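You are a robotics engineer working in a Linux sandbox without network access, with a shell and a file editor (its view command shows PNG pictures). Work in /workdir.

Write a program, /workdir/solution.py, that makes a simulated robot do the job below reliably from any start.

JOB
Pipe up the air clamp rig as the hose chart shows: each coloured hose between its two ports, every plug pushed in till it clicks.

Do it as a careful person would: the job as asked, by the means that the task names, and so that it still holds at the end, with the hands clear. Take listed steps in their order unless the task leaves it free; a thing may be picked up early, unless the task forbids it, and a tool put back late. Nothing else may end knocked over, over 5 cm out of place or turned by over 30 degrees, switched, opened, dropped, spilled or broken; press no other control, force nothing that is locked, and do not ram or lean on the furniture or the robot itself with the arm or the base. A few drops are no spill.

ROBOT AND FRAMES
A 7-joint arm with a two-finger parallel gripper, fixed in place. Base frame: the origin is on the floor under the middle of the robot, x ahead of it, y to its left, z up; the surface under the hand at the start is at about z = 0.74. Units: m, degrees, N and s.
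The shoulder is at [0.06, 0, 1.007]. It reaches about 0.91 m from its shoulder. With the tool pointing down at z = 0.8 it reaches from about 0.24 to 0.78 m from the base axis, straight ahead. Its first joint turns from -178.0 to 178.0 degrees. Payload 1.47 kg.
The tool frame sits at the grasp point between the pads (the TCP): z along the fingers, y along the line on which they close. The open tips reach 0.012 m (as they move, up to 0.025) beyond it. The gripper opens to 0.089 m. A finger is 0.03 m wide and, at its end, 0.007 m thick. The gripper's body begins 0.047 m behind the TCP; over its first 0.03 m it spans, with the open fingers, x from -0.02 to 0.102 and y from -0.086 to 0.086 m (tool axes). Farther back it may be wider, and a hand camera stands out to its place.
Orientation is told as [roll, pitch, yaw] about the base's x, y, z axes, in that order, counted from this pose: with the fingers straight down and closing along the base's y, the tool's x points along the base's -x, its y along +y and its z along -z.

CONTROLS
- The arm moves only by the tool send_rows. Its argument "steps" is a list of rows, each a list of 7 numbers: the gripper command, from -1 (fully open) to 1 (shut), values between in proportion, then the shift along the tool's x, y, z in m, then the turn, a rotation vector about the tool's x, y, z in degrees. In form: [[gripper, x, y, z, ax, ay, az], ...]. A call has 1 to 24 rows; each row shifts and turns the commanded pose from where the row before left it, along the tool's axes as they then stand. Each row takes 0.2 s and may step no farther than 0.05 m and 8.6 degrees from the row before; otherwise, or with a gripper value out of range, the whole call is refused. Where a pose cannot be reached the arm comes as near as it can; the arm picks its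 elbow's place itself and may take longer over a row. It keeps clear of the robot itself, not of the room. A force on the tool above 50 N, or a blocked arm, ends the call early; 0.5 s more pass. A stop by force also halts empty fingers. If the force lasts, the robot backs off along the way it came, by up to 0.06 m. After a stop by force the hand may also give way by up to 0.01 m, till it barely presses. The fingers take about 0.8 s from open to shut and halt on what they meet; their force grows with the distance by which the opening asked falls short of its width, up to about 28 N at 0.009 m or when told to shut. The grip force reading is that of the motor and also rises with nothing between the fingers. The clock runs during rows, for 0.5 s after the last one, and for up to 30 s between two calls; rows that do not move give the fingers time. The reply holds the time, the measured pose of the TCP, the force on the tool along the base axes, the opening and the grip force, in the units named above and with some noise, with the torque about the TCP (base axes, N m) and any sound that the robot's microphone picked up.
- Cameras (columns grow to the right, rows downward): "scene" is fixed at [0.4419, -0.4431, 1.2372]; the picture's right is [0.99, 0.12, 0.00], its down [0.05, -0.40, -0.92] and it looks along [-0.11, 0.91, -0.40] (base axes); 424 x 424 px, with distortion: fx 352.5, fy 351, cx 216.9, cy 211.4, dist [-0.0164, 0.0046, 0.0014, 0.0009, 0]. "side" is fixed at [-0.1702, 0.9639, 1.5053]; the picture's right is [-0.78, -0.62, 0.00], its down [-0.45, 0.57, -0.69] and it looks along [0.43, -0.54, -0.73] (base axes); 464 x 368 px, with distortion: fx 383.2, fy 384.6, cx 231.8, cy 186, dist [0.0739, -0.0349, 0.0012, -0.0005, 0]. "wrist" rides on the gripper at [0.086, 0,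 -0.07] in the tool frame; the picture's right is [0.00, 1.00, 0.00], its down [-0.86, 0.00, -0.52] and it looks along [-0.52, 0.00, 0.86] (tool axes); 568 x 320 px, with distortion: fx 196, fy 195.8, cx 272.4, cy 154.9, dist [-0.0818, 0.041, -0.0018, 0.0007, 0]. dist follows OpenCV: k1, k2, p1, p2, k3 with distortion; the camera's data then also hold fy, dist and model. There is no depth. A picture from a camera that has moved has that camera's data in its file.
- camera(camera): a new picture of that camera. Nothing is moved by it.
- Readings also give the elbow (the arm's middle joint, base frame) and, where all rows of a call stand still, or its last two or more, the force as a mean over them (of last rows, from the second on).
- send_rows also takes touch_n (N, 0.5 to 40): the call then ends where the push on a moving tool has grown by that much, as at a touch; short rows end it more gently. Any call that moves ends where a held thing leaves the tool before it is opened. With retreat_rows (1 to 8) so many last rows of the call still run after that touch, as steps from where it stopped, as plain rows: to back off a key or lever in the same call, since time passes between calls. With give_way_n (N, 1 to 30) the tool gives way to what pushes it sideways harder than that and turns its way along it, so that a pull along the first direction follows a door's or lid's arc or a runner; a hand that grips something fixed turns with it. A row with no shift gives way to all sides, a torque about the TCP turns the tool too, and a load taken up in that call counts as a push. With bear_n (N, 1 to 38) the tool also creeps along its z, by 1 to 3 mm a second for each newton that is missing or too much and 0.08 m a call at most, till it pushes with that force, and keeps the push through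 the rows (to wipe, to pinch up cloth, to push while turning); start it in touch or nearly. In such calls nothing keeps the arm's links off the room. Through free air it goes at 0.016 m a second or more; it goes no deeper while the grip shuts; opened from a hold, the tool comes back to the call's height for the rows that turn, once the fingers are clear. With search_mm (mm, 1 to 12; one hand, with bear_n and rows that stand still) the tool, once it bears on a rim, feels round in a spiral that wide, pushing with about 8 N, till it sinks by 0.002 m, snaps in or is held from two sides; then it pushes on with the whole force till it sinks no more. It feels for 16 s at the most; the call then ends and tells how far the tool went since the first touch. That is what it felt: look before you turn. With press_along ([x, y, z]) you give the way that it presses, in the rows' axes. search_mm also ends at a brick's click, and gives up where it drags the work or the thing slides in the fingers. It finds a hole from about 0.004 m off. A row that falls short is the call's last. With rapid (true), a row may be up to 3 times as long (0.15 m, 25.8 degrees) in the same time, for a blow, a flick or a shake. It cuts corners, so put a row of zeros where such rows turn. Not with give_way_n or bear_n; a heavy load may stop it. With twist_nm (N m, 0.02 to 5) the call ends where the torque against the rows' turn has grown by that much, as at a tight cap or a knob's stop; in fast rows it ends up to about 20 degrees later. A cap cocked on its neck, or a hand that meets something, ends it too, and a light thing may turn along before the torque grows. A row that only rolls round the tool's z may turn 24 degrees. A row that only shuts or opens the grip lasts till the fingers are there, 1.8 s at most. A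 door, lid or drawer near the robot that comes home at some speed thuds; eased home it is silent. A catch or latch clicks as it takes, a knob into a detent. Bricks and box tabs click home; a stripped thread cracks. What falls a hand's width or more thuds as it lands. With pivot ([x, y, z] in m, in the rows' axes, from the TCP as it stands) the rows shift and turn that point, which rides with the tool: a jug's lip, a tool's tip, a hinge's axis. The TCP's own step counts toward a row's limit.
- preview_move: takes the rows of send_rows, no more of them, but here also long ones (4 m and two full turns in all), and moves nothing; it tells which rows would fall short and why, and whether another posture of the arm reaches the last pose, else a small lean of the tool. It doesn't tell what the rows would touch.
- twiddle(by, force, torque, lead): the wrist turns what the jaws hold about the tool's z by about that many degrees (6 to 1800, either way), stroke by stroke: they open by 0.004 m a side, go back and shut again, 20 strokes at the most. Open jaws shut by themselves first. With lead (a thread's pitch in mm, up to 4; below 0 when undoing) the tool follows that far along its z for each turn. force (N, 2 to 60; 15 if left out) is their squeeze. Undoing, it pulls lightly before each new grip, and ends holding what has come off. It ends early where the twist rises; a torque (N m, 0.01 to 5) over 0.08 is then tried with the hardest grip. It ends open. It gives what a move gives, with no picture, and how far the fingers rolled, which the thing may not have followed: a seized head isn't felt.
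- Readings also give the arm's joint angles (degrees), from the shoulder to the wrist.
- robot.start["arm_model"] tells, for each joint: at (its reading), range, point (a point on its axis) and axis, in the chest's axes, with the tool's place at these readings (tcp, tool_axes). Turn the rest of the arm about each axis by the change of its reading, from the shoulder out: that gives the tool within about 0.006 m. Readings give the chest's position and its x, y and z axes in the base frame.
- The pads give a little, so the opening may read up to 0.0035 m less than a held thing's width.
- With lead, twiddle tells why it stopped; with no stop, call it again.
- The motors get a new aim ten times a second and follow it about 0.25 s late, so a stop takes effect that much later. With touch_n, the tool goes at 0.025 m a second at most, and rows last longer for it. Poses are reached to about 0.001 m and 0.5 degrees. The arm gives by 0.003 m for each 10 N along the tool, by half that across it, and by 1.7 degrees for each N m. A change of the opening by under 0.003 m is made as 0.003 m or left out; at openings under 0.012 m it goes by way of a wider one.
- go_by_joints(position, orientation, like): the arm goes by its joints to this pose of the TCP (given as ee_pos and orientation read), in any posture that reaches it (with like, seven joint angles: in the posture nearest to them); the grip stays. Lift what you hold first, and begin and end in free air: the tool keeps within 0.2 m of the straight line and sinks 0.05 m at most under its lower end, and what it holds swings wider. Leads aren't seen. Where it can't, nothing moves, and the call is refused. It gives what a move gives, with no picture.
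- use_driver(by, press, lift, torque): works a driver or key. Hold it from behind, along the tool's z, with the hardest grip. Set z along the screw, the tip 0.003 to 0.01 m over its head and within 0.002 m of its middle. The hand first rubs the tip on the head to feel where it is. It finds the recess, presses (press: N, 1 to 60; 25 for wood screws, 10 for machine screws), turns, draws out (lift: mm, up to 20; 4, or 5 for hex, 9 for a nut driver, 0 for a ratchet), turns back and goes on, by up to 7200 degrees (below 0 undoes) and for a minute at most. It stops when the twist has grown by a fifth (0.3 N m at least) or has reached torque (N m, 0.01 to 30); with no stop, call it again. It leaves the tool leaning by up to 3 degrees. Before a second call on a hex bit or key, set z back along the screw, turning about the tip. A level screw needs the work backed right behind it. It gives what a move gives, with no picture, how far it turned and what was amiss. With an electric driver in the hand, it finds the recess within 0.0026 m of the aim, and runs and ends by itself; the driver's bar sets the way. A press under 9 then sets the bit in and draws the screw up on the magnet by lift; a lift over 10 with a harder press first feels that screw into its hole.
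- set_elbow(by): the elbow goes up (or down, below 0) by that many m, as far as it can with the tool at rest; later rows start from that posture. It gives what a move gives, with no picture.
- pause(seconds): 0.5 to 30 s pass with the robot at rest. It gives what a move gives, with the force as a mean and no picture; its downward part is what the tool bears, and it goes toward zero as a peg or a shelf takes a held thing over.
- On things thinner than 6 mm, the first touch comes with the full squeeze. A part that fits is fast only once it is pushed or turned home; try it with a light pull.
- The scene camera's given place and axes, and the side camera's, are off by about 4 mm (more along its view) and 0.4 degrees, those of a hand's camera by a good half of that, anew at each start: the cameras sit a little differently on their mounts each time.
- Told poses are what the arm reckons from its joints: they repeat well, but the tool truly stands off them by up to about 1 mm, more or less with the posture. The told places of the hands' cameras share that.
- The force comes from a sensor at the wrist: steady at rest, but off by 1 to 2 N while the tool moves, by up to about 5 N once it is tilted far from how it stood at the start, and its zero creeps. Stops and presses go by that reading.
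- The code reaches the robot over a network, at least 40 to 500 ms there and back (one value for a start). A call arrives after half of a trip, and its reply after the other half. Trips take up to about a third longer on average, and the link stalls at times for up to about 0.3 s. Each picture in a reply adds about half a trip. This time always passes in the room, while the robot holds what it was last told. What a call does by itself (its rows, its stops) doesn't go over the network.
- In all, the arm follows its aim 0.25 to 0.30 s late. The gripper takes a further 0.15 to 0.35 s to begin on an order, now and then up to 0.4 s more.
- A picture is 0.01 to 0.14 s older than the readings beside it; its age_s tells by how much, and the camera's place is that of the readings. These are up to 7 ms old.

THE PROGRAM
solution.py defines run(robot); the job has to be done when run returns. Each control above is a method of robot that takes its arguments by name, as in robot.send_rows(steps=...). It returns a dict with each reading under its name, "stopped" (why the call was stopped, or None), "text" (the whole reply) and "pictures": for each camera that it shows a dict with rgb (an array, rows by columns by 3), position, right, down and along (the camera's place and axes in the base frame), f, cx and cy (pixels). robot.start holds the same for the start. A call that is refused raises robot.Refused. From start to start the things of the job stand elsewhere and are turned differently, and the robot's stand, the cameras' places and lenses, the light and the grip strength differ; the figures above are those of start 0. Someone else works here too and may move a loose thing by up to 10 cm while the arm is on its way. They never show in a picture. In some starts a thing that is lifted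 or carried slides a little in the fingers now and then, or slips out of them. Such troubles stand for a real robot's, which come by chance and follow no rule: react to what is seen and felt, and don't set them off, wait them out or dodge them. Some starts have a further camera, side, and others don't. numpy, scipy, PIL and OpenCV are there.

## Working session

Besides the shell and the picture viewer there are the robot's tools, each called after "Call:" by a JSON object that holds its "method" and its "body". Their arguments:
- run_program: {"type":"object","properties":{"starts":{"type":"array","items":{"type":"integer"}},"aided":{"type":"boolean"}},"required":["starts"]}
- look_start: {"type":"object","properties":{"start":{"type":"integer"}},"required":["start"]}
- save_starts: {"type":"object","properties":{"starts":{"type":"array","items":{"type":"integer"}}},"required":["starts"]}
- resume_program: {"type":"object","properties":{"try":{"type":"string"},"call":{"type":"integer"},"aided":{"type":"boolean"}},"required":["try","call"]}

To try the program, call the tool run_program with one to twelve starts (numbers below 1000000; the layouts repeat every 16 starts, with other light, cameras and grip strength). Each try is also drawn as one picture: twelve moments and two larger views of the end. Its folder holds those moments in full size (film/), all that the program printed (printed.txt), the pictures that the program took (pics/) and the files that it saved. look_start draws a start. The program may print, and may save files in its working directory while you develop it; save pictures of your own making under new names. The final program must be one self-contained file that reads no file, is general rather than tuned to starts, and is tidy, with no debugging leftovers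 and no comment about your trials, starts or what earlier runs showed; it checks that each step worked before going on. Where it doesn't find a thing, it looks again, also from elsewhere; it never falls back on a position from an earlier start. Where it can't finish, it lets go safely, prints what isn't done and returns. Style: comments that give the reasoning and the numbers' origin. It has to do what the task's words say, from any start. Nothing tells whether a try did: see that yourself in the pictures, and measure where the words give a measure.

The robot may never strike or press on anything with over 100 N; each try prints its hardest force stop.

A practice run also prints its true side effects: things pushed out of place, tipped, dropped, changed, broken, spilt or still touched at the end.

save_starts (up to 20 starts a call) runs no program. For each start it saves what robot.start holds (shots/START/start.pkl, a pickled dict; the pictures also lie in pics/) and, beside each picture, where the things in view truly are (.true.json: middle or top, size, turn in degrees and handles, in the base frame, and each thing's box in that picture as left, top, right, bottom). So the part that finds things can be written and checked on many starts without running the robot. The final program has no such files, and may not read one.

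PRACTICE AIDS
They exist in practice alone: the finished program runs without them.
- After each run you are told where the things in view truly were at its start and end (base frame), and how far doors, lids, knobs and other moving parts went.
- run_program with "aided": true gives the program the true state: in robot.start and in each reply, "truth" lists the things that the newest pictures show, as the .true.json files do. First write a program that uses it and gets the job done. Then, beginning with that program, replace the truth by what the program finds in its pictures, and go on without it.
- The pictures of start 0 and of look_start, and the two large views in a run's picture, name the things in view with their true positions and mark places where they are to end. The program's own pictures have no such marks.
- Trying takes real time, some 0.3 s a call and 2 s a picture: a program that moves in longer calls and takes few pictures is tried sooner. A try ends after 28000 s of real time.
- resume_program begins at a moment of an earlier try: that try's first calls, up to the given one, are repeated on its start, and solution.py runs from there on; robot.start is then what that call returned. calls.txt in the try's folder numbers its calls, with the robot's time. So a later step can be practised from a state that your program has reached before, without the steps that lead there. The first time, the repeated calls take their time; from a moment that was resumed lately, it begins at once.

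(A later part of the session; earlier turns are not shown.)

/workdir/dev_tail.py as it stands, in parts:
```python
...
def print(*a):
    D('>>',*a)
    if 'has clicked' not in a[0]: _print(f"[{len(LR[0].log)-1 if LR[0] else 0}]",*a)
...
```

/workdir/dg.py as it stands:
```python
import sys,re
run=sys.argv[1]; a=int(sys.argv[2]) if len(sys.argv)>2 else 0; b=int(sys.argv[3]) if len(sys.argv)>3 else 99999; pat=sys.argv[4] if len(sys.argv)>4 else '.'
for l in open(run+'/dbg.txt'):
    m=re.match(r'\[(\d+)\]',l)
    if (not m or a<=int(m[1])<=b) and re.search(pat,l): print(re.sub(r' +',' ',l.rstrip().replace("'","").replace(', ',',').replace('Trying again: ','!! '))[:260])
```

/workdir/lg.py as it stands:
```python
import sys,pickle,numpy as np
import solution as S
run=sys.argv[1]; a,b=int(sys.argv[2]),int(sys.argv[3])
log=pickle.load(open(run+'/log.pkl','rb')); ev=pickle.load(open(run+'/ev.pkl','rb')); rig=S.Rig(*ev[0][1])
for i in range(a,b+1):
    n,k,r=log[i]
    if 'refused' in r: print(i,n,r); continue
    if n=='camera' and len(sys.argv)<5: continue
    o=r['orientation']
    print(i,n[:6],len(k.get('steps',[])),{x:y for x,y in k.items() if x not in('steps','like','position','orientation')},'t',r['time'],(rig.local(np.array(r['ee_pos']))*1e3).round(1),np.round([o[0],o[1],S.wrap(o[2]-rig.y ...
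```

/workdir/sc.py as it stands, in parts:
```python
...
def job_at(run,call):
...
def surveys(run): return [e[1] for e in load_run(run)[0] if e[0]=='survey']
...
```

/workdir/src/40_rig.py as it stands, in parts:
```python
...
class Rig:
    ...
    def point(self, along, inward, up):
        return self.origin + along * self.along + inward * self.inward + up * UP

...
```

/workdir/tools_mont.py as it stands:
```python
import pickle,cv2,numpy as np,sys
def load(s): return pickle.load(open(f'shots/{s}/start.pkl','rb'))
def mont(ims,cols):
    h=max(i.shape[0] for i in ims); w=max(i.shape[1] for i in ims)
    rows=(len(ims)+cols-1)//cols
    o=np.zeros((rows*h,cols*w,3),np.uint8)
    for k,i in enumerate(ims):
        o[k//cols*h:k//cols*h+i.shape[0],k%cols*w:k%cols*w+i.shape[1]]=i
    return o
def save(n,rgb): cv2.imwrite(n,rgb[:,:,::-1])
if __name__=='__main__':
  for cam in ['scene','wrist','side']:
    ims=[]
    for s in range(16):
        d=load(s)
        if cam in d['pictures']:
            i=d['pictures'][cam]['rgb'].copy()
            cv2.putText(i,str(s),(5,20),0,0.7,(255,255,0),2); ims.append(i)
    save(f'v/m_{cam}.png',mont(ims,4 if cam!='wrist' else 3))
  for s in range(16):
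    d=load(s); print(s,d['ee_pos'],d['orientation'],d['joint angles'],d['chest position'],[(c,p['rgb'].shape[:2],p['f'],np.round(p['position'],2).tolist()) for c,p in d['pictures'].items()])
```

Call:
{"method": "run_program", "body": {"starts": [0,2,9,14], "aided": true}}

```text
start 0: the program ran to its end; ended at 1142 s after 844 calls; force stops 0; side effects: none; picture: runs/013_start0/film.png
truly, at the start (base frame, m): blue air hose middle [0.053, 0.676, 0.744]; blue hose plug middle [0.126, 0.78, 0.747], turned -56.0 degrees; blue hose plug middle [0.177, 0.704, 0.747], turned -56.0 degrees; red air hose middle [0.179, 0.514, 0.744]; red hose plug middle [0.247, 0.621, 0.747], turned -54.0 degrees; red hose plug middle [0.302, 0.547, 0.747], turned -54.0 degrees; yellow air hose middle [0.266, 0.458, 0.744]; yellow hose plug middle [0.367, 0.544, 0.747], turned -80.0 degrees; yellow hose plug middle [0.383, 0.453, 0.747], turned -80.0 degrees; green air hose middle [0.498, 0.302, 0.744]; green hose plug middle [0.478, 0.428, 0.747], turned -12.0 degrees; green hose plug middle [0.569, 0.408, 0.747], turned -11.0 degrees; black air hose middle [0.552, 0.223, 0.746]; black hose plug middle [0.604, 0.332, 0.748], turned -47.0 degrees; black hose plug middle [0.661, 0.288, 0.747], turned -40.0 degrees
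truly, at the end (base frame, m): blue air hose middle [0.244, 0.536, 0.766]; blue hose plug middle [0.29, 0.651, 0.785], turned -45.0 degrees; blue hose plug middle [0.372, 0.57, 0.785], turned -45.0 degrees; red air hose middle [0.245, 0.556, 0.766]; red hose plug middle [0.224, 0.718, 0.785], turned -43.0 degrees; red hose plug middle [0.407, 0.535, 0.785], turned -46.0 degrees; yellow air hose middle [0.466, 0.334, 0.767]; yellow hose plug middle [0.443, 0.499, 0.785], turned -45.0 degrees; yellow hose plug middle [0.616, 0.326, 0.785], turned -46.0 degrees; green air hose middle [0.44, 0.338, 0.767]; green hose plug middle [0.478, 0.463, 0.785], turned -44.0 degrees; green hose plug middle [0.57, 0.372, 0.785], turned -45.0 degrees; black air hose middle [0.536, 0.267, 0.767]; black hose plug middle [0.514, 0.428, 0.785], turned -44.0 degrees; black hose plug middle [0.7, 0.241, 0.785], turned -46.0 degrees; hose chart middle [0.507, 0.732, 0.873], turned -60.0 degrees
[216] Trying again: the arm can't carry it there.
[245] The black plug is not in REGULATOR OUT.
draw [648] Trying again: the hose has caught on something.
draw [703] Trying again: the hose has caught on something.
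draw draw [843] All hoses are piped up as the chart shows.
clicks 10 pokes 16 real 1011

start 2: the program ran to its end; ended at 4782 s after 2999 calls; force stops 0; side effects: none; picture: runs/013_start2/film.png
truly, at the start (base frame, m): blue air hose middle [0.143, 0.638, 0.744]; blue hose plug middle [0.117, 0.762, 0.747], turned -9.0 degrees; blue hose plug middle [0.207, 0.747, 0.747], turned -9.0 degrees; red air hose middle [0.233, 0.533, 0.744]; red hose plug middle [0.267, 0.655, 0.747], turned -37.0 degrees; red hose plug middle [0.341, 0.599, 0.747], turned -37.0 degrees; yellow air hose middle [0.439, 0.287, 0.746]; yellow hose plug middle [0.467, 0.407, 0.747], turned -35.0 degrees; yellow hose plug middle [0.539, 0.366, 0.747], turned -32.0 degrees; green air hose middle [0.391, 0.228, 0.744]; green hose plug middle [0.465, 0.328, 0.747], turned -59.0 degrees; green hose plug middle [0.517, 0.255, 0.747], turned -57.0 degrees; black air hose middle [0.492, 0.176, 0.746]; black hose plug middle [0.513, 0.301, 0.748], turned -32.0 degrees; black hose plug middle [0.609, 0.241, 0.747], turned -43.0 degrees
truly, at the end (base frame, m): blue air hose middle [0.248, 0.53, 0.765]; blue hose plug middle [0.29, 0.651, 0.785], turned -45.0 degrees; blue hose plug middle [0.372, 0.57, 0.785], turned -45.0 degrees; red air hose middle [0.245, 0.555, 0.769]; red hose plug middle [0.223, 0.718, 0.785], turned -43.0 degrees; red hose plug middle [0.407, 0.535, 0.785], turned -46.0 degrees; yellow air hose middle [0.455, 0.338, 0.774]; yellow hose plug middle [0.443, 0.499, 0.785], turned -43.0 degrees; yellow hose plug middle [0.615, 0.326, 0.785], turned -47.0 degrees; green air hose middle [0.314, 0.334, 0.761]; green hose plug middle [0.477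, 0.463, 0.785], turned -47.0 degrees; green hose plug middle [0.232, 0.198, 0.659], turned -159.0 degrees; black air hose middle [0.537, 0.264, 0.767]; black hose plug middle [0.514, 0.428, 0.785], turned -43.0 degrees; black hose plug middle [0.7, 0.241, 0.785], turned -47.0 degrees; hose chart middle [0.558, 0.677, 0.873], turned -47.0 degrees
ght on something.
draw [784] Trying again: the hose has caught on something.
draw [836] Trying again: the hose has caught on something.
draw [888] Trying again: the hose has caught on something.
draw [940] Trying again: the hose has caught on something.
draw [996] Trying again: the hose has caught on something.
draw [1055] Trying again: the hose has caught on something.
draw [1114] Trying again: the hose has caught on something.
draw [1167] Trying again: the hose has caught on something.
draw [1222] Trying again: the hose has caught on something.
draw [1278] Trying again: the hose has caught on something.
draw [1330] Trying again: the hose has caught on something.
draw [1382] Trying again: the hose has caught on something.
draw [1438] Trying again: the hose has caught on something.
draw [1493] Trying again: the hose has caught on something.
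draw [1548] Trying again: the hose has caught on something.
draw [1600] Trying again: the hose has caught on something.
draw [1657] Trying again: the hose has caught on something.
draw [1710] Trying again: the hose has caught on something.
draw [1766] Trying again: the hose has caught on something.
draw [1818] Trying again: the hose has caught on something.
draw [1872] Trying again: the hose has caught on something.
draw [1925] Trying again: the hose has caught on something.
draw [1981] Trying again: the hose has caught on something.
draw [2034] Trying again: the hose has caught on something.
draw [2091] Trying again: the hose has caught on something.
draw [2142] Trying again: the hose has caught on something.
draw [2200] Trying again: the hose has caught on something.
draw [2253] Trying again: the hose has caught on something.
draw [2305] Trying again: the hose has caught on something.
draw [2359] Trying again: the hose has caught on something.
draw [2413] Trying again: the hose has caught on something.
draw [2468] Trying again: the hose has caught on something.
draw [2522] Trying again: the hose has caught on something.
draw [2580] Trying again: the hose has caught on something.
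draw [2633] Trying again: the hose has caught on something.
draw [2685] Trying again: the hose has caught on something.
draw [2739] Trying again: the hose has caught on something.
draw [2794] Trying again: the hose has caught on something.
draw [2847] Trying again: the hose has caught on something.
draw [2901] Trying again: the hose has caught on something.
draw [2954] Trying again: the hose has caught on something.
clicks 9 pokes 9 real 3584

start 9: the program ran to its end; ended at 1231 s after 818 calls; force stops 0; side effects: none; picture: runs/013_start9/film.png
truly, at the start (base frame, m): blue air hose middle [0.054, 0.499, 0.744]; blue hose plug middle [0.076, 0.624, 0.747], turned -31.0 degrees; blue hose plug middle [0.155, 0.577, 0.747], turned -31.0 degrees; red air hose middle [0.201, 0.345, 0.744]; red hose plug middle [0.261, 0.457, 0.747], turned -49.0 degrees; red hose plug middle [0.321, 0.387, 0.747], turned -49.0 degrees; yellow air hose middle [0.438, 0.31, 0.746]; yellow hose plug middle [0.49, 0.427, 0.747], turned -46.0 degrees; yellow hose plug middle [0.562, 0.353, 0.747], turned -50.0 degrees; green air hose middle [0.416, 0.305, 0.744]; green hose plug middle [0.424, 0.428, 0.747], turned -27.0 degrees; green hose plug middle [0.511, 0.396, 0.747], turned -29.0 degrees; black air hose middle [0.677, 0.188, 0.744]; black hose plug middle [0.702, 0.313, 0.747], turned -33.0 degrees; black hose plug middle [0.779, 0.263, 0.747], turned -33.0 degrees
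truly, at the end (base frame, m): blue air hose middle [0.249, 0.529, 0.763]; blue hose plug middle [0.29, 0.651, 0.785], turned -45.0 degrees; blue hose plug middle [0.372, 0.57, 0.785], turned -45.0 degrees; red air hose middle [0.244, 0.555, 0.773]; red hose plug middle [0.223, 0.718, 0.785], turned -45.0 degrees; red hose plug middle [0.406, 0.534, 0.785], turned -46.0 degrees; yellow air hose middle [0.455, 0.339, 0.768]; yellow hose plug middle [0.442, 0.498, 0.785], turned -44.0 degrees; yellow hose plug middle [0.615, 0.325, 0.785], turned -46.0 degrees; green air hose middle [0.443, 0.336, 0.764]; green hose plug middle [0.478, 0.464, 0.785], turned -44.0 degrees; green hose plug middle [0.57, 0.372, 0.785], turned -45.0 degrees; black air hose middle [0.536, 0.264, 0.773]; black hose plug middle [0.514, 0.428, 0.785], turned -44.0 degrees; black hose plug middle [0.701, 0.241, 0.785], turned -45.0 degrees
draw draw draw draw draw [685] Trying again: something is under the fingers.
[817] All hoses are piped up as the chart shows.
clicks 10 pokes 12 real 1026

start 14: the program ran to its end; ended at 1072 s after 594 calls; force stops 0; side effects: none; picture: runs/013_start14/film.png
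truly, at the start (base frame, m): blue air hose middle [-0.013, 0.59, 0.744]; blue hose plug middle [0.089, 0.665, 0.747], turned -75.0 degrees; blue hose plug middle [0.113, 0.576, 0.747], turned -75.0 degrees; red air hose middle [0.169, 0.528, 0.744]; red hose plug middle [0.204, 0.65, 0.747], turned -37.0 degrees; red hose plug middle [0.277, 0.594, 0.747], turned -37.0 degrees; yellow air hose middle [0.269, 0.358, 0.744]; yellow hose plug middle [0.305, 0.479, 0.747], turned -38.0 degrees; yellow hose plug middle [0.378, 0.423, 0.747], turned -38.0 degrees; green air hose middle [0.444, 0.303, 0.744]; green hose plug middle [0.467, 0.428, 0.747], turned -32.0 degrees; green hose plug middle [0.545, 0.38, 0.747], turned -32.0 degrees; black air hose middle [0.641, 0.091, 0.744]; black hose plug middle [0.641, 0.218, 0.747], turned -21.0 degrees; black hose plug middle [0.726, 0.185, 0.747], turned -21.0 degrees
truly, at the end (base frame, m): blue air hose middle [0.248, 0.53, 0.765]; blue hose plug middle [0.29, 0.651, 0.785], turned -45.0 degrees; blue hose plug middle [0.372, 0.57, 0.785], turned -45.0 degrees; red air hose middle [0.244, 0.555, 0.77]; red hose plug middle [0.224, 0.718, 0.785], turned -43.0 degrees; red hose plug middle [0.407, 0.535, 0.785], turned -46.0 degrees; yellow air hose middle [0.455, 0.339, 0.775]; yellow hose plug middle [0.443, 0.499, 0.786], turned -45.0 degrees; yellow hose plug middle [0.615, 0.326, 0.785], turned -46.0 degrees; green air hose middle [0.442, 0.337, 0.765]; green hose plug middle [0.478, 0.464, 0.785], turned -45.0 degrees; green hose plug middle [0.57, 0.372, 0.785], turned -45.0 degrees; black air hose middle [0.537, 0.264, 0.771]; black hose plug middle [0.513, 0.428, 0.785], turned -43.0 degrees; black hose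 plug middle [0.7, 0.241, 0.785], turned -46.0 degrees; hose chart middle [0.691, 0.605, 0.873], turned -42.0 degrees
[593] All hoses are piped up as the chart shows.
clicks 10 pokes 11 real 801
```

```bash
cd /workdir; python dg.py runs/013_start2 0 840 'options|>>|PIPE|DRAW' | cut -c1-200; python - <<'E'
import sc; print(sc.surveys('runs/013_start2')[:22])
E
```

```text
[49] options [(blue,1,12.6),(red,0,8.0),(red,3,12.1),(yellow,8,13.5),(yellow,4,18.5),(green,5,17.2),(green,7,19.1),(black,6,101.0),(black,9,16.5)] best 8.0
[49] PIPE red [-233,-32,7] y8 r1 -> CLAMP 1 [1.0,0.0,15.0]
[77] >> The red hose has clicked into CLAMP 1.
[100] options [(blue,1,9.6),(red,3,3.0),(yellow,8,13.5),(yellow,4,18.5),(green,5,17.2),(green,7,20.0),(black,9,16.5),(black,6,97.1)] best 3.0
[100] PIPE red [-178,-58,7] y-19 r-0 -> VALVE B [0.0,0.0,0.0]
[128] >> The red hose has clicked into VALVE B.
[151] options [(blue,1,6.6),(yellow,8,13.5),(yellow,4,18.5),(green,5,17.2),(green,7,20.4),(black,6,102.3),(black,9,16.5)] best 6.6
[151] PIPE blue [-411,-61,7] y36 r2 -> CLAMP 2 [0.1,0.0,0.0]
[179] >> The blue hose has clicked into CLAMP 2.
[205] options [(yellow,4,18.5),(yellow,8,13.5),(green,5,17.2),(green,7,20.4),(black,6,86.2),(black,9,16.5)] best 13.5
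[205] PIPE yellow [165,-44,7] y13 r-0 -> EJECTOR 4 [0.5,-1.0,0.0]
[235] >> The yellow hose has clicked into EJECTOR 4.
[258] options [(yellow,4,10.0),(green,5,73.8),(green,7,18.3),(black,6,17.3),(black,9,13.0)] best 10.0
[258] PIPE yellow [91,-66,7] y21 r-5 -> VALVE C [1.0,-1.0,15.0]
[287] >> The yellow hose has clicked into VALVE C.
[312] options [(green,7,8.8),(green,5,11.7),(black,6,212.5),(black,9,10.0)] best 8.8
[312] PIPE green [224,-137,7] y-12 r0 -> EJECTOR 3 [0.1,-1.0,0.0]
[323] >> !! something is under the fingers.
[348] options [(green,5,11.7),(green,7,19.7),(black,9,10.0),(black,6,171.0)] best 10.0
[348] PIPE black [301,-83,8] y2 r1 -> REGULATOR OUT [0.0,-1.0,0.0]
[376] >> The black hose has clicked into REGULATOR OUT.
[402] options [(green,7,20.8),(green,5,14.2),(black,6,56.3)] best 14.2
[402] PIPE green [136,-121,7] y-13 r0 -> VALVE D [0.7,0.0,0.0]
[433] >> The green hose has clicked into VALVE D.
[457] options [(green,7,16.0),(black,6,3.8)] best 3.8
[457] PIPE black [161,-113,9] y54 r-10 -> VALVE P [0.8,-1.0,0.0]
[487] >> The black hose has clicked into VALVE P.
[511] options [(green,7,17.5)] best 17.5
[511] PIPE green [236,-132,7] y-53 r0 -> EJECTOR 3 [1.5,0.0,-15.0]
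[524] >> !! something is under the fingers.
[551] options [(green,7,27.8)] best 27.8
[551] PIPE green [236,-131,7] y-53 r0 -> EJECTOR 3 [1.0,0.0,-15.0]
[561] >> !! something is under the fingers.
[584] options [(green,7,39.0)] best 22.3
[584] DRAW [-176,-80,26] y31 ro0 p0 gap18 bite2.4 [ 19. -29. 0.] 0 -1
[617] options [(blue,2,3.3),(green,7,39.3)] best 3.3
[617] PIPE blue [-162,-24,7] y8 r0 -> VALVE A [0.5,0.0,0.0]
[648] >> The blue hose has clicked into VALVE A.
[671] options [(green,7,39.0)] best 24.0
[671] DRAW [144,-199,26] y-53 ro0 p0 gap18 bite2.4 [-43. -79. 0.] 0 0
[701] options [] best 31.0
[723] options [] best 30.7
[723] DRAW [45,-86,46] y-14 ro0 p0 gap18 bite9.0 [ -7. -60. 0.] 0 0
[730] >> !! the hose has caught on something.
[755] options [] best 30.6
[777] options [] best 31.4
[777] DRAW [23,-147,43] y-30 ro0 p0 gap18 bite9.0 [-15. -58. 0.] 0 0
[784] >> !! the hose has caught on something.
[807] options [] best 33.6
[829] options [] best 33.8
[829] DRAW [13,-164,52] y-26 ro0 p0 gap18 bite9.0 [-13. -58. 0.] 0 0
[836] >> !! the hose has caught on something.
[49, 100, 151, 205, 258, 312, 348, 402, 457, 511, 551, 584, 617, 671, 701, 723, 755, 777, 807, 829, 859, 881]
```

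```bash
cd /workdir && python sc.py 013_start2:312 013_start2:511 013_start2:671 013_start2:723; python lg.py runs/013_start2 321 323 | cut -c1-140;  python lg.py runs/013_start2 522 524| cut -c1-140; python lg.py runs/013_start2 673 683| cut -c1-140;  python lg.py runs/013_start2 728 731 | cut -c1-140; python dg.py runs/013_start2 312 562 'take|close'; cp v/a.png v/b.png; python - <<'E'
import sc,numpy as np
from tools_mont import *
job,s=sc.job_at('runs/013_start2',723); job,s2=sc.job_at('runs/013_start2',671)
vs=sorted(s.views,key=lambda v:np.linalg.norm(v.tool_pos-job.rig.point(0.05,-0.3,0.2)))[:2]+sorted(s2.views,key=lambda v:np.linalg.norm(v.tool_pos-job.rig.point(0.16,-0.2,0.2)))[:1]
save('v/a.png',mont([v.rgb[::-1,::-1] for v in vs],3))
E
```

```text
321 send_r 1 {} t 510.0 [ 222.7 -142.5   92.1] [  0.2  -0.2 -11.7] F [-0.   0.4 -0.5] gap 0.0215 0.0 J [49, 19, -21, 118, 10, 44, 169]  
322 send_r 2 {} t 511.2 [ 222.5 -142.    92.1] [ -0.2   0.  -11.7] F [-0.1  0.2 -0.5] gap 0.0215 0.1 J [49, 19, -21, 118, 9, 45, 169]  
323 send_r 3 {'touch_n': 5} t 515.0 [ 221.7 -142.    30.9] [ -0.1   0.  -11.7] F [-0.3  0.   1.7] gap 0.0215 0.3 J [47, 26, -18, 119, 14, 37
522 send_r 1 {} t 830.2 [ 232.4 -135.2   91.4] [  0.1   0.2 -53.6] F [ 0.4  0.3 -0.1] gap 0.0207 0.1 J [22, 20, 7, 116, -3, 45, -141]  
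523 send_r 2 {} t 831.5 [ 232.6 -134.4   91.5] [ -0.1  -0.2 -53.1] F [ 0.1  0.2 -0.1] gap 0.0207 0.1 J [22, 20, 7, 116, -4, 45, -141]  
524 send_r 3 {'touch_n': 5} t 835.2 [ 232.5 -134.6   31.7] [ -0.2  -0.1 -53.6] F [ 0.1 -0.1  2.3] gap 0.0207 0.0 J [22, 26, 6, 117, -5, 37, 
673 send_r 1 {} t 1074.9 [ 120.3 -217.1  150. ] [  0.1   0.2 -52.8] F [ 0.8 -0.   0.5] gap 0.0178 0.1 J [44, -4, -4, 135, 0, 49, -132]  
674 send_r 2 {} t 1076.1 [ 144.8 -198.8  150. ] [  0.1   0.3 -52.8] F [0.6 0.1 0.6] gap 0.0178 0.0 J [43, 0, -6, 131, 0, 50, -136]  
675 send_r 5 {'touch_n': 5} t 1082.1 [ 144.5 -198.9   25.7] [  0.   -0.2 -52.8] F [ 0.7 -0.   1.4] gap 0.0178 0.2 J [44, 16, -7, 136, 4, 29,
676 send_r 1 {} t 1083.5 [ 144.6 -199.    25.6] [  0.   -0.3 -52.8] F [0.8 0.1 0.7] gap 0.0056 28.1 J [44, 16, -7, 136, 4, 29, -138]  
677 send_r 2 {'touch_n': 5} t 1084.7 [ 143.5 -199.1   31.4] [  0.   -0.2 -52.8] F [0.8 0.1 0.6] gap 0.0056 27.3 J [44, 15, -7, 136, 3, 30, -
678 send_r 4 {'touch_n': 5} t 1089.5 [ 100.8 -277.4   31.8] [  0.2   0.2 -53. ] F [0.8 1.5 0.8] gap 0.0056 27.8 J [47, 3, -5, 153, 1, 25, -1
679 send_r 1 {} t 1090.9 [ 100.9 -277.9   31.5] [  0.2   0.2 -53. ] F [0.7 0.8 0.7] gap 0.0244 0.2 J [47, 3, -5, 153, 1, 25, -131]  
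680 send_r 4 {} t 1092.5 [ 101.2 -277.9   81.8] [  0.1   0.1 -53. ] F [0.6 0.5 0.5] gap 0.0244 0.3 J [46, -6, -4, 151, -1, 35, -130]  
681 send_r 3 {} t 1093.9 [ 101.1 -277.7  150. ] [  0.1   0.1 -53. ] F [ 0.4 -0.2  0.4] gap 0.0244 0.1 J [46, -16, -4, 147, -1, 49, -129]  
682 send_r 6 {} t 1096.0 [ 160.1 -159.5  169.1] [ -0.2   0.2 -17.5] F [0.6 0.1 0.8] gap 0.0244 0.0 J [44, 6, -9, 120, 1, 54, -172]  
728 send_r 1 {} t 1169.2 [ 45.4 -86.7  45.7] [ -0.1  -0.1 -13.2] F [0.7 0.1 0.7] gap 0.0048 28.0 J [44, 29, 5, 110, -4, 41, -160]  
729 send_r 2 {'touch_n': 5} t 1170.5 [ 45.1 -86.4  51.7] [ -0.1   0.  -13.7] F [ 0.7 -1.8 -0.4] gap 0.0048 28.0 J [44, 28, 5, 110, -4, 42, -
730 send_r 3 {'touch_n': 5} t 1172.0 [ 44.2 -87.3  53.2] [  0.1  -0.6 -13.7] F [ 1.3  1.8 -0.5] gap 0.0048 27.8 J [44, 28, 5, 111, -4, 41, -
731 send_r 1 {} t 1173.4 [ 44.4 -88.4  51.9] [ -0.1  -0.2 -13.7] F [1.2 0.4 0.4] gap 0.0241 0.0 J [44, 28, 5, 110, -4, 42, -160]  
[320] close green [224,-138,7] y-12 r1 moved [-0.3 -0.5 0.3] ERR [-1.1 -1. 0.3] 0 1
[320] take [223,-142,26] y-12 ro0 p-0 gap21 bite5.9
[355] close black [300,-83,7] y3 r-4 moved [-0.4 -0.2 -0.4] ERR [-1.3 -1.2 0.2] 0 -4
[355] take [301,-88,26] y3 ro0 p0 gap27 bite6.2
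[359] taken gap 0.0148 [ 0.5 0.2 -0.4] j5 11.4
[413] close green [136,-122,7] y-13 r-0 moved [-0.3 -0.5 0.6] ERR [-1.4 -0.6 0.3] -1 0
[413] take [133,-131,26] y-13 ro0 p0 gap21 bite6.0
[417] taken gap 0.0148 [0.4 0.6 0.3] j5 -32.4
[466] close black [162,-113,10] y55 r-10 moved [ 0.5 -0.7 0.9] ERR [ 0.6 -1.4 0.2] 0 -3
[466] take [165,-116,27] y55 ro0 p0 gap27 bite9.0
[470] taken gap 0.0152 [ 0.3 -0.5 0.1] j5 1.4
[521] close green [236,-132,7] y-53 r0 moved [-0.5 -0.1 0.8] ERR [-1.2 0.4 -0.7] 1 0
[521] take [232,-135,26] y-53 ro0 p-0 gap21 bite6.0
[558] close green [235,-131,8] y-53 r-0 moved [-0.5 -0.1 0.7] ERR [-1.8 -0.2 0.5] 0 0
[558] take [232,-134,26] y-53 ro0 p0 gap21 bite6.2
```

View /workdir/v/b.png

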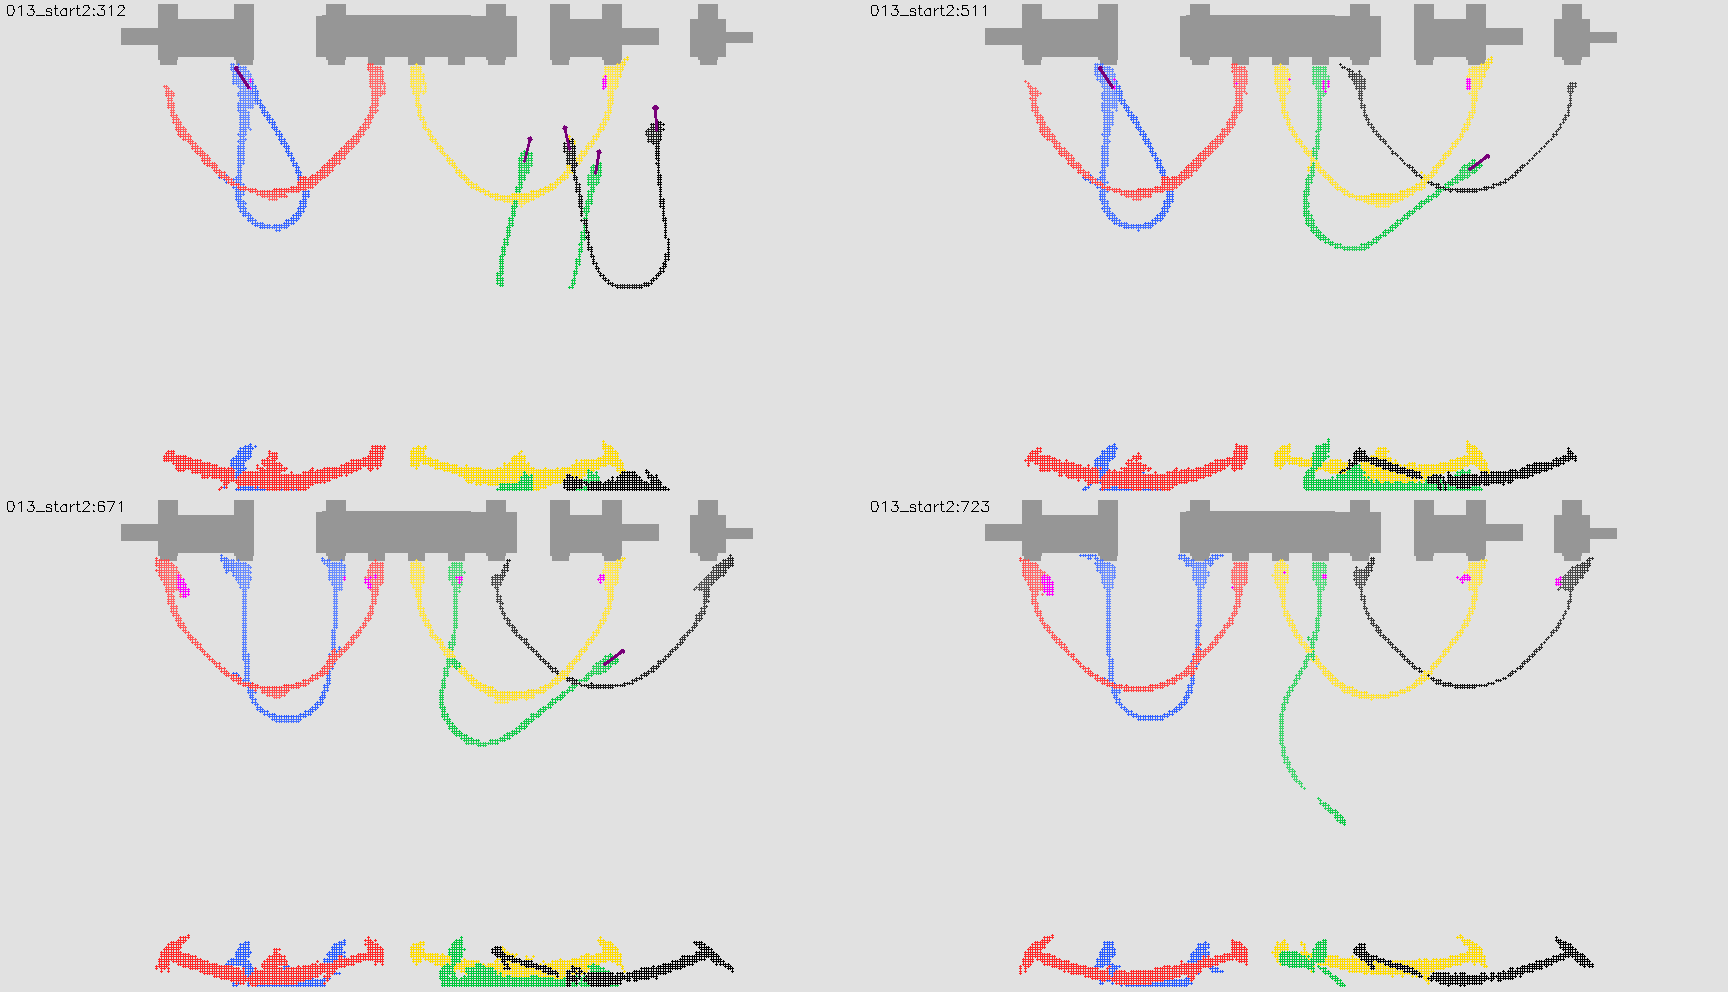

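View /workdir/v/a.png

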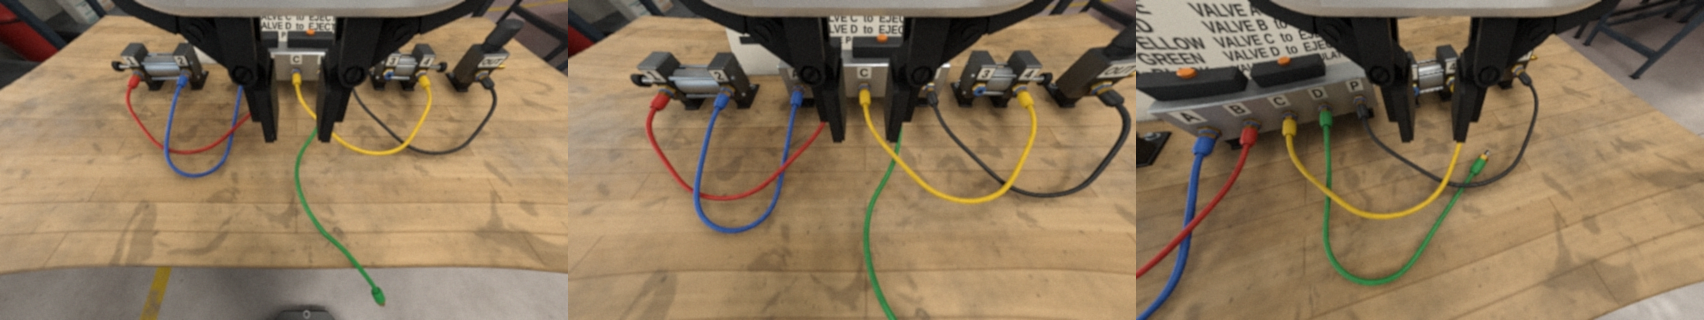

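```bash
cd /workdir && python dg.py runs/013_start0 150 260 'take|hold|poke|>>|PIPE|DRAW' | cut -c1-200;  python dg.py runs/013_start0 261 900 '!!|PIPE|DRAW' | cut -c1-200; echo; python dg.py runs/013_start9 0 900 '!!|PIPE|DRAW' | cut -c1-200; for s in 0 9 14; do python dg.py runs/013_start$s 0 900 'hold|poke' | grep -B1 -A1 -E 'poke.*[0-9] ?$' | cut -c1-170; done
```

```text
[155] PIPE black [304,-14,8] y6 r-0 -> REGULATOR OUT [0.0,-1.0,0.0]
[163] take [305,-22,28] y6 ro0 p-10 gap27 bite4.2
[167] taken gap 0.0148 [ 0. 0.4 -0.3] j5 21.0
[176] hold True [-3.9 0. 22.8] rise 8.8 len 13.0 TRUE [-6.2 0.2 23. ] -10
[181] poke tip [-34. 0. 18.1] pitch 6.0 0.7@8 0.8@15 1.2@20
[197] poke tip [-34.4 -0. 18.5] pitch 6.0 3.1@3 5.5@3 8.3@5 8.4@11 8.8@19 9.1@25 9.2@28 9.5@34 11.8@34 16.7@35 17.8@38 18.5@43
[213] poke tip [-34.4 -0. 18.6] pitch 6.0 5.7@0 8.8@0 11.3@0 14.0@1 16.6@2 17.6@7 17.9@15 18.0@19 18.2@26 18.6@32 18.8@36 22.0@37
[216] >> !! the arm cant carry it there.
[245] >> The black plug is not in REGULATOR OUT.
[245] PIPE black [244,-47,8] y5 r1 -> VALVE P [0.3,-1.0,0.0]
[252] take [244,-51,26] y6 ro0 p0 gap27 bite6.2
[256] taken gap 0.0148 [ 0.6 0. -0.5] j5 10.6
[297] PIPE black [250,-76,8] y-29 r0 -> REGULATOR OUT [3.3,-1.0,0.0]
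[358] PIPE yellow [-15,-91,6] y-35 r-0 -> EJECTOR 4 [1.9,0.0,-15.0]
[421] PIPE yellow [32,-131,7] y53 r-0 -> VALVE C [1.5,-1.0,15.0]
[476] PIPE red [-226,-69,7] y-9 r1 -> CLAMP 1 [1.5,0.0,15.0]
[530] PIPE red [-138,-81,6] y-34 r0 -> VALVE B [0.0,0.0,0.0]
[582] PIPE blue [-333,-61,7] y-11 r1 -> VALVE A [0.0,0.0,0.0]
[639] DRAW [-181,-205,26] y46 ro0 p0 gap18 bite2.4 [ 33. -84. 0.] 0 -1
[696] DRAW [-80,-128,37] y34 ro0 p0 gap18 bite9.0 [ 18. -57. 0.] 0 -1
[728] DRAW [-166,-190,26] y50 ro0 p0 gap18 bite2.4 [ 42. -79. 0.] 0 -1
[760] DRAW [-155,-194,26] y61 ro0 p0 gap18 bite2.4 [ 80. -42. 0.] -41 -1
[791] PIPE blue [-159,-106,8] y13 r-4 -> CLAMP 2 [0.5,0.0,0.0]

[57] PIPE blue [-345,-187,7] y13 r2 -> CLAMP 2 [0.0,0.0,0.0]
[110] PIPE blue [-172,-28,7] y17 r1 -> VALVE A [0.0,0.0,0.0]
[162] PIPE red [-7,-183,7] y-4 r1 -> VALVE B [0.0,0.0,0.0]
[220] PIPE green [124,-42,7] y17 r1 -> EJECTOR 3 [0.5,-1.0,0.0]
[279] PIPE green [39,-77,7] y18 r0 -> VALVE D [1.0,-1.0,15.0]
[333] PIPE yellow [101,-74,7] y-3 r-1 -> VALVE C [0.8,0.0,0.0]
[392] DRAW [-96,-210,26] y21 ro0 p0 gap18 bite2.4 [ 6. -34. 0.] 0 0
[425] DRAW [143,-133,26] y-43 ro0 p0 gap18 bite2.4 [-24. -26. 0.] 41 0
[460] DRAW [127,-136,26] y-42 ro0 p0 gap18 bite2.4 [-23. -26. 0.] 44 0
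[496] PIPE yellow [130,-75,7] y-29 r1 -> EJECTOR 4 [1.4,0.0,-15.0]
[550] DRAW [-171,-169,26] y49 ro0 p0 gap18 bite2.4 [ 45. -40. 0.] -29 -1
[585] PIPE red [-192,-157,17] y52 r3 -> CLAMP 1 [3.9,0.0,15.0]
[643] DRAW [331,-43,26] y9 ro0 p0 gap18 bite2.4 [ 17. -88. 0.] 0 -1
[675] PIPE black [401,-17,8] y16 r-1 -> REGULATOR OUT [0.0,-1.0,0.0]
[709] PIPE black [333,-53,7] y10 r1 -> VALVE P [0.3,-1.0,0.0]
[761] PIPE black [276,-96,8] y-41 r0 -> REGULATOR OUT [2.5,-1.0,0.0]
[176] hold True [-3.9 0. 22.8] rise 8.8 len 13.0 TRUE [-6.2 0.2 23. ] -10
[181] poke tip [-34. 0. 18.1] pitch 6.0 0.7@8 0.8@15 1.2@20
[197] poke tip [-34.4 -0. 18.5] pitch 6.0 3.1@3 5.5@3 8.3@5 8.4@11 8.8@19 9.1@25 9.2@28 9.5@34 11.8@34 16.7@35 17.8@38 18.5@43
[213] poke tip [-34.4 -0. 18.6] pitch 6.0 5.7@0 8.8@0 11.3@0 14.0@1 16.6@2 17.6@7 17.9@15 18.0@19 18.2@26 18.6@32 18.8@36 22.0@37
[264] hold True [-6. 0.1 17.1] rise -0.0 len 9.0 TRUE [-5.5 0.5 18.7] 0
--
[317] hold True [-5.9 0. 15. ] rise -2.5 len 7.0 TRUE [-8.8 0.1 19.6] 0
[322] poke tip [-36.3 0. 16.3] pitch -2.5 0.7@11 3.8@10 4.0@16
[332] poke tip [-36.3 0. 16.3] pitch -2.5 3.8@-1 3.8@10 4.0@17 4.7@23 5.5@26 6.6@30 7.4@34 11.6@29 snap
[379] hold True [-5.3 0.3 18. ] rise -0.3 len 8.5 TRUE [-5.8 0.6 19.9] 0
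[383] poke tip [-35.8 0.3 18.2] pitch -0.3 -1.3@12 -1.2@21
[394] poke tip [-37.1 0.2 18.9] pitch -0.3 3.2@5 4.2@8 7.6@9 8.3@15 9.0@19 9.9@23 13.9@19 snap
--
[601] hold True [-5.3 -0. 19.9] rise 2.3 len 21.5 TRUE [-5. 0.1 21.2] -3
[606] poke tip [-35.2 -0. 21.6] pitch 2.3 3.2@8 4.1@9 4.2@18
[616] poke tip [-35.2 -0. 21.6] pitch 2.3 3.7@0 3.8@9 3.9@19 4.2@25 4.7@30 7.9@26 8.2@32 14.0@23 snap
[181] hold True [-5. 0. 18.5] rise 2.1 len 8.5 TRUE [-6.1 0.2 19.4] 0
[185] poke tip [-35.5 0. 17.3] pitch 2.1 -0.6@14 -0.3@20
[197] poke tip [-36.6 0.1 18.2] pitch 2.1 3.5@4 5.0@8 7.4@7 8.2@14 9.0@19 9.1@25 10.5@26 13.7@24 snap
[241] hold True [-4.9 0.1 18.3] rise 1.1 len 9.0 TRUE [-5.7 -0.2 19.3] 0
[245] poke tip [-35.4 0.1 17.8] pitch 1.1 0.8@13 0.9@17
[256] poke tip [-35.9 0.2 18.7] pitch 1.1 2.7@2 4.7@7 7.7@6 8.8@11 9.7@17 10.5@22 14.3@19 snap
[341] hold True [-6.3 0.1 18.2] rise 5.1 len 11.0 TRUE [-7.9 1.6 17.2] 0
[344] poke tip [-36.7 0. 15.7] pitch 5.1 -0.9@15
[356] poke tip [-38.5 0.1 16.6] pitch 5.1 3.8@4 5.0@8 7.4@8 7.6@17 7.8@21 10.3@22 11.3@25 15.1@21 snap
```

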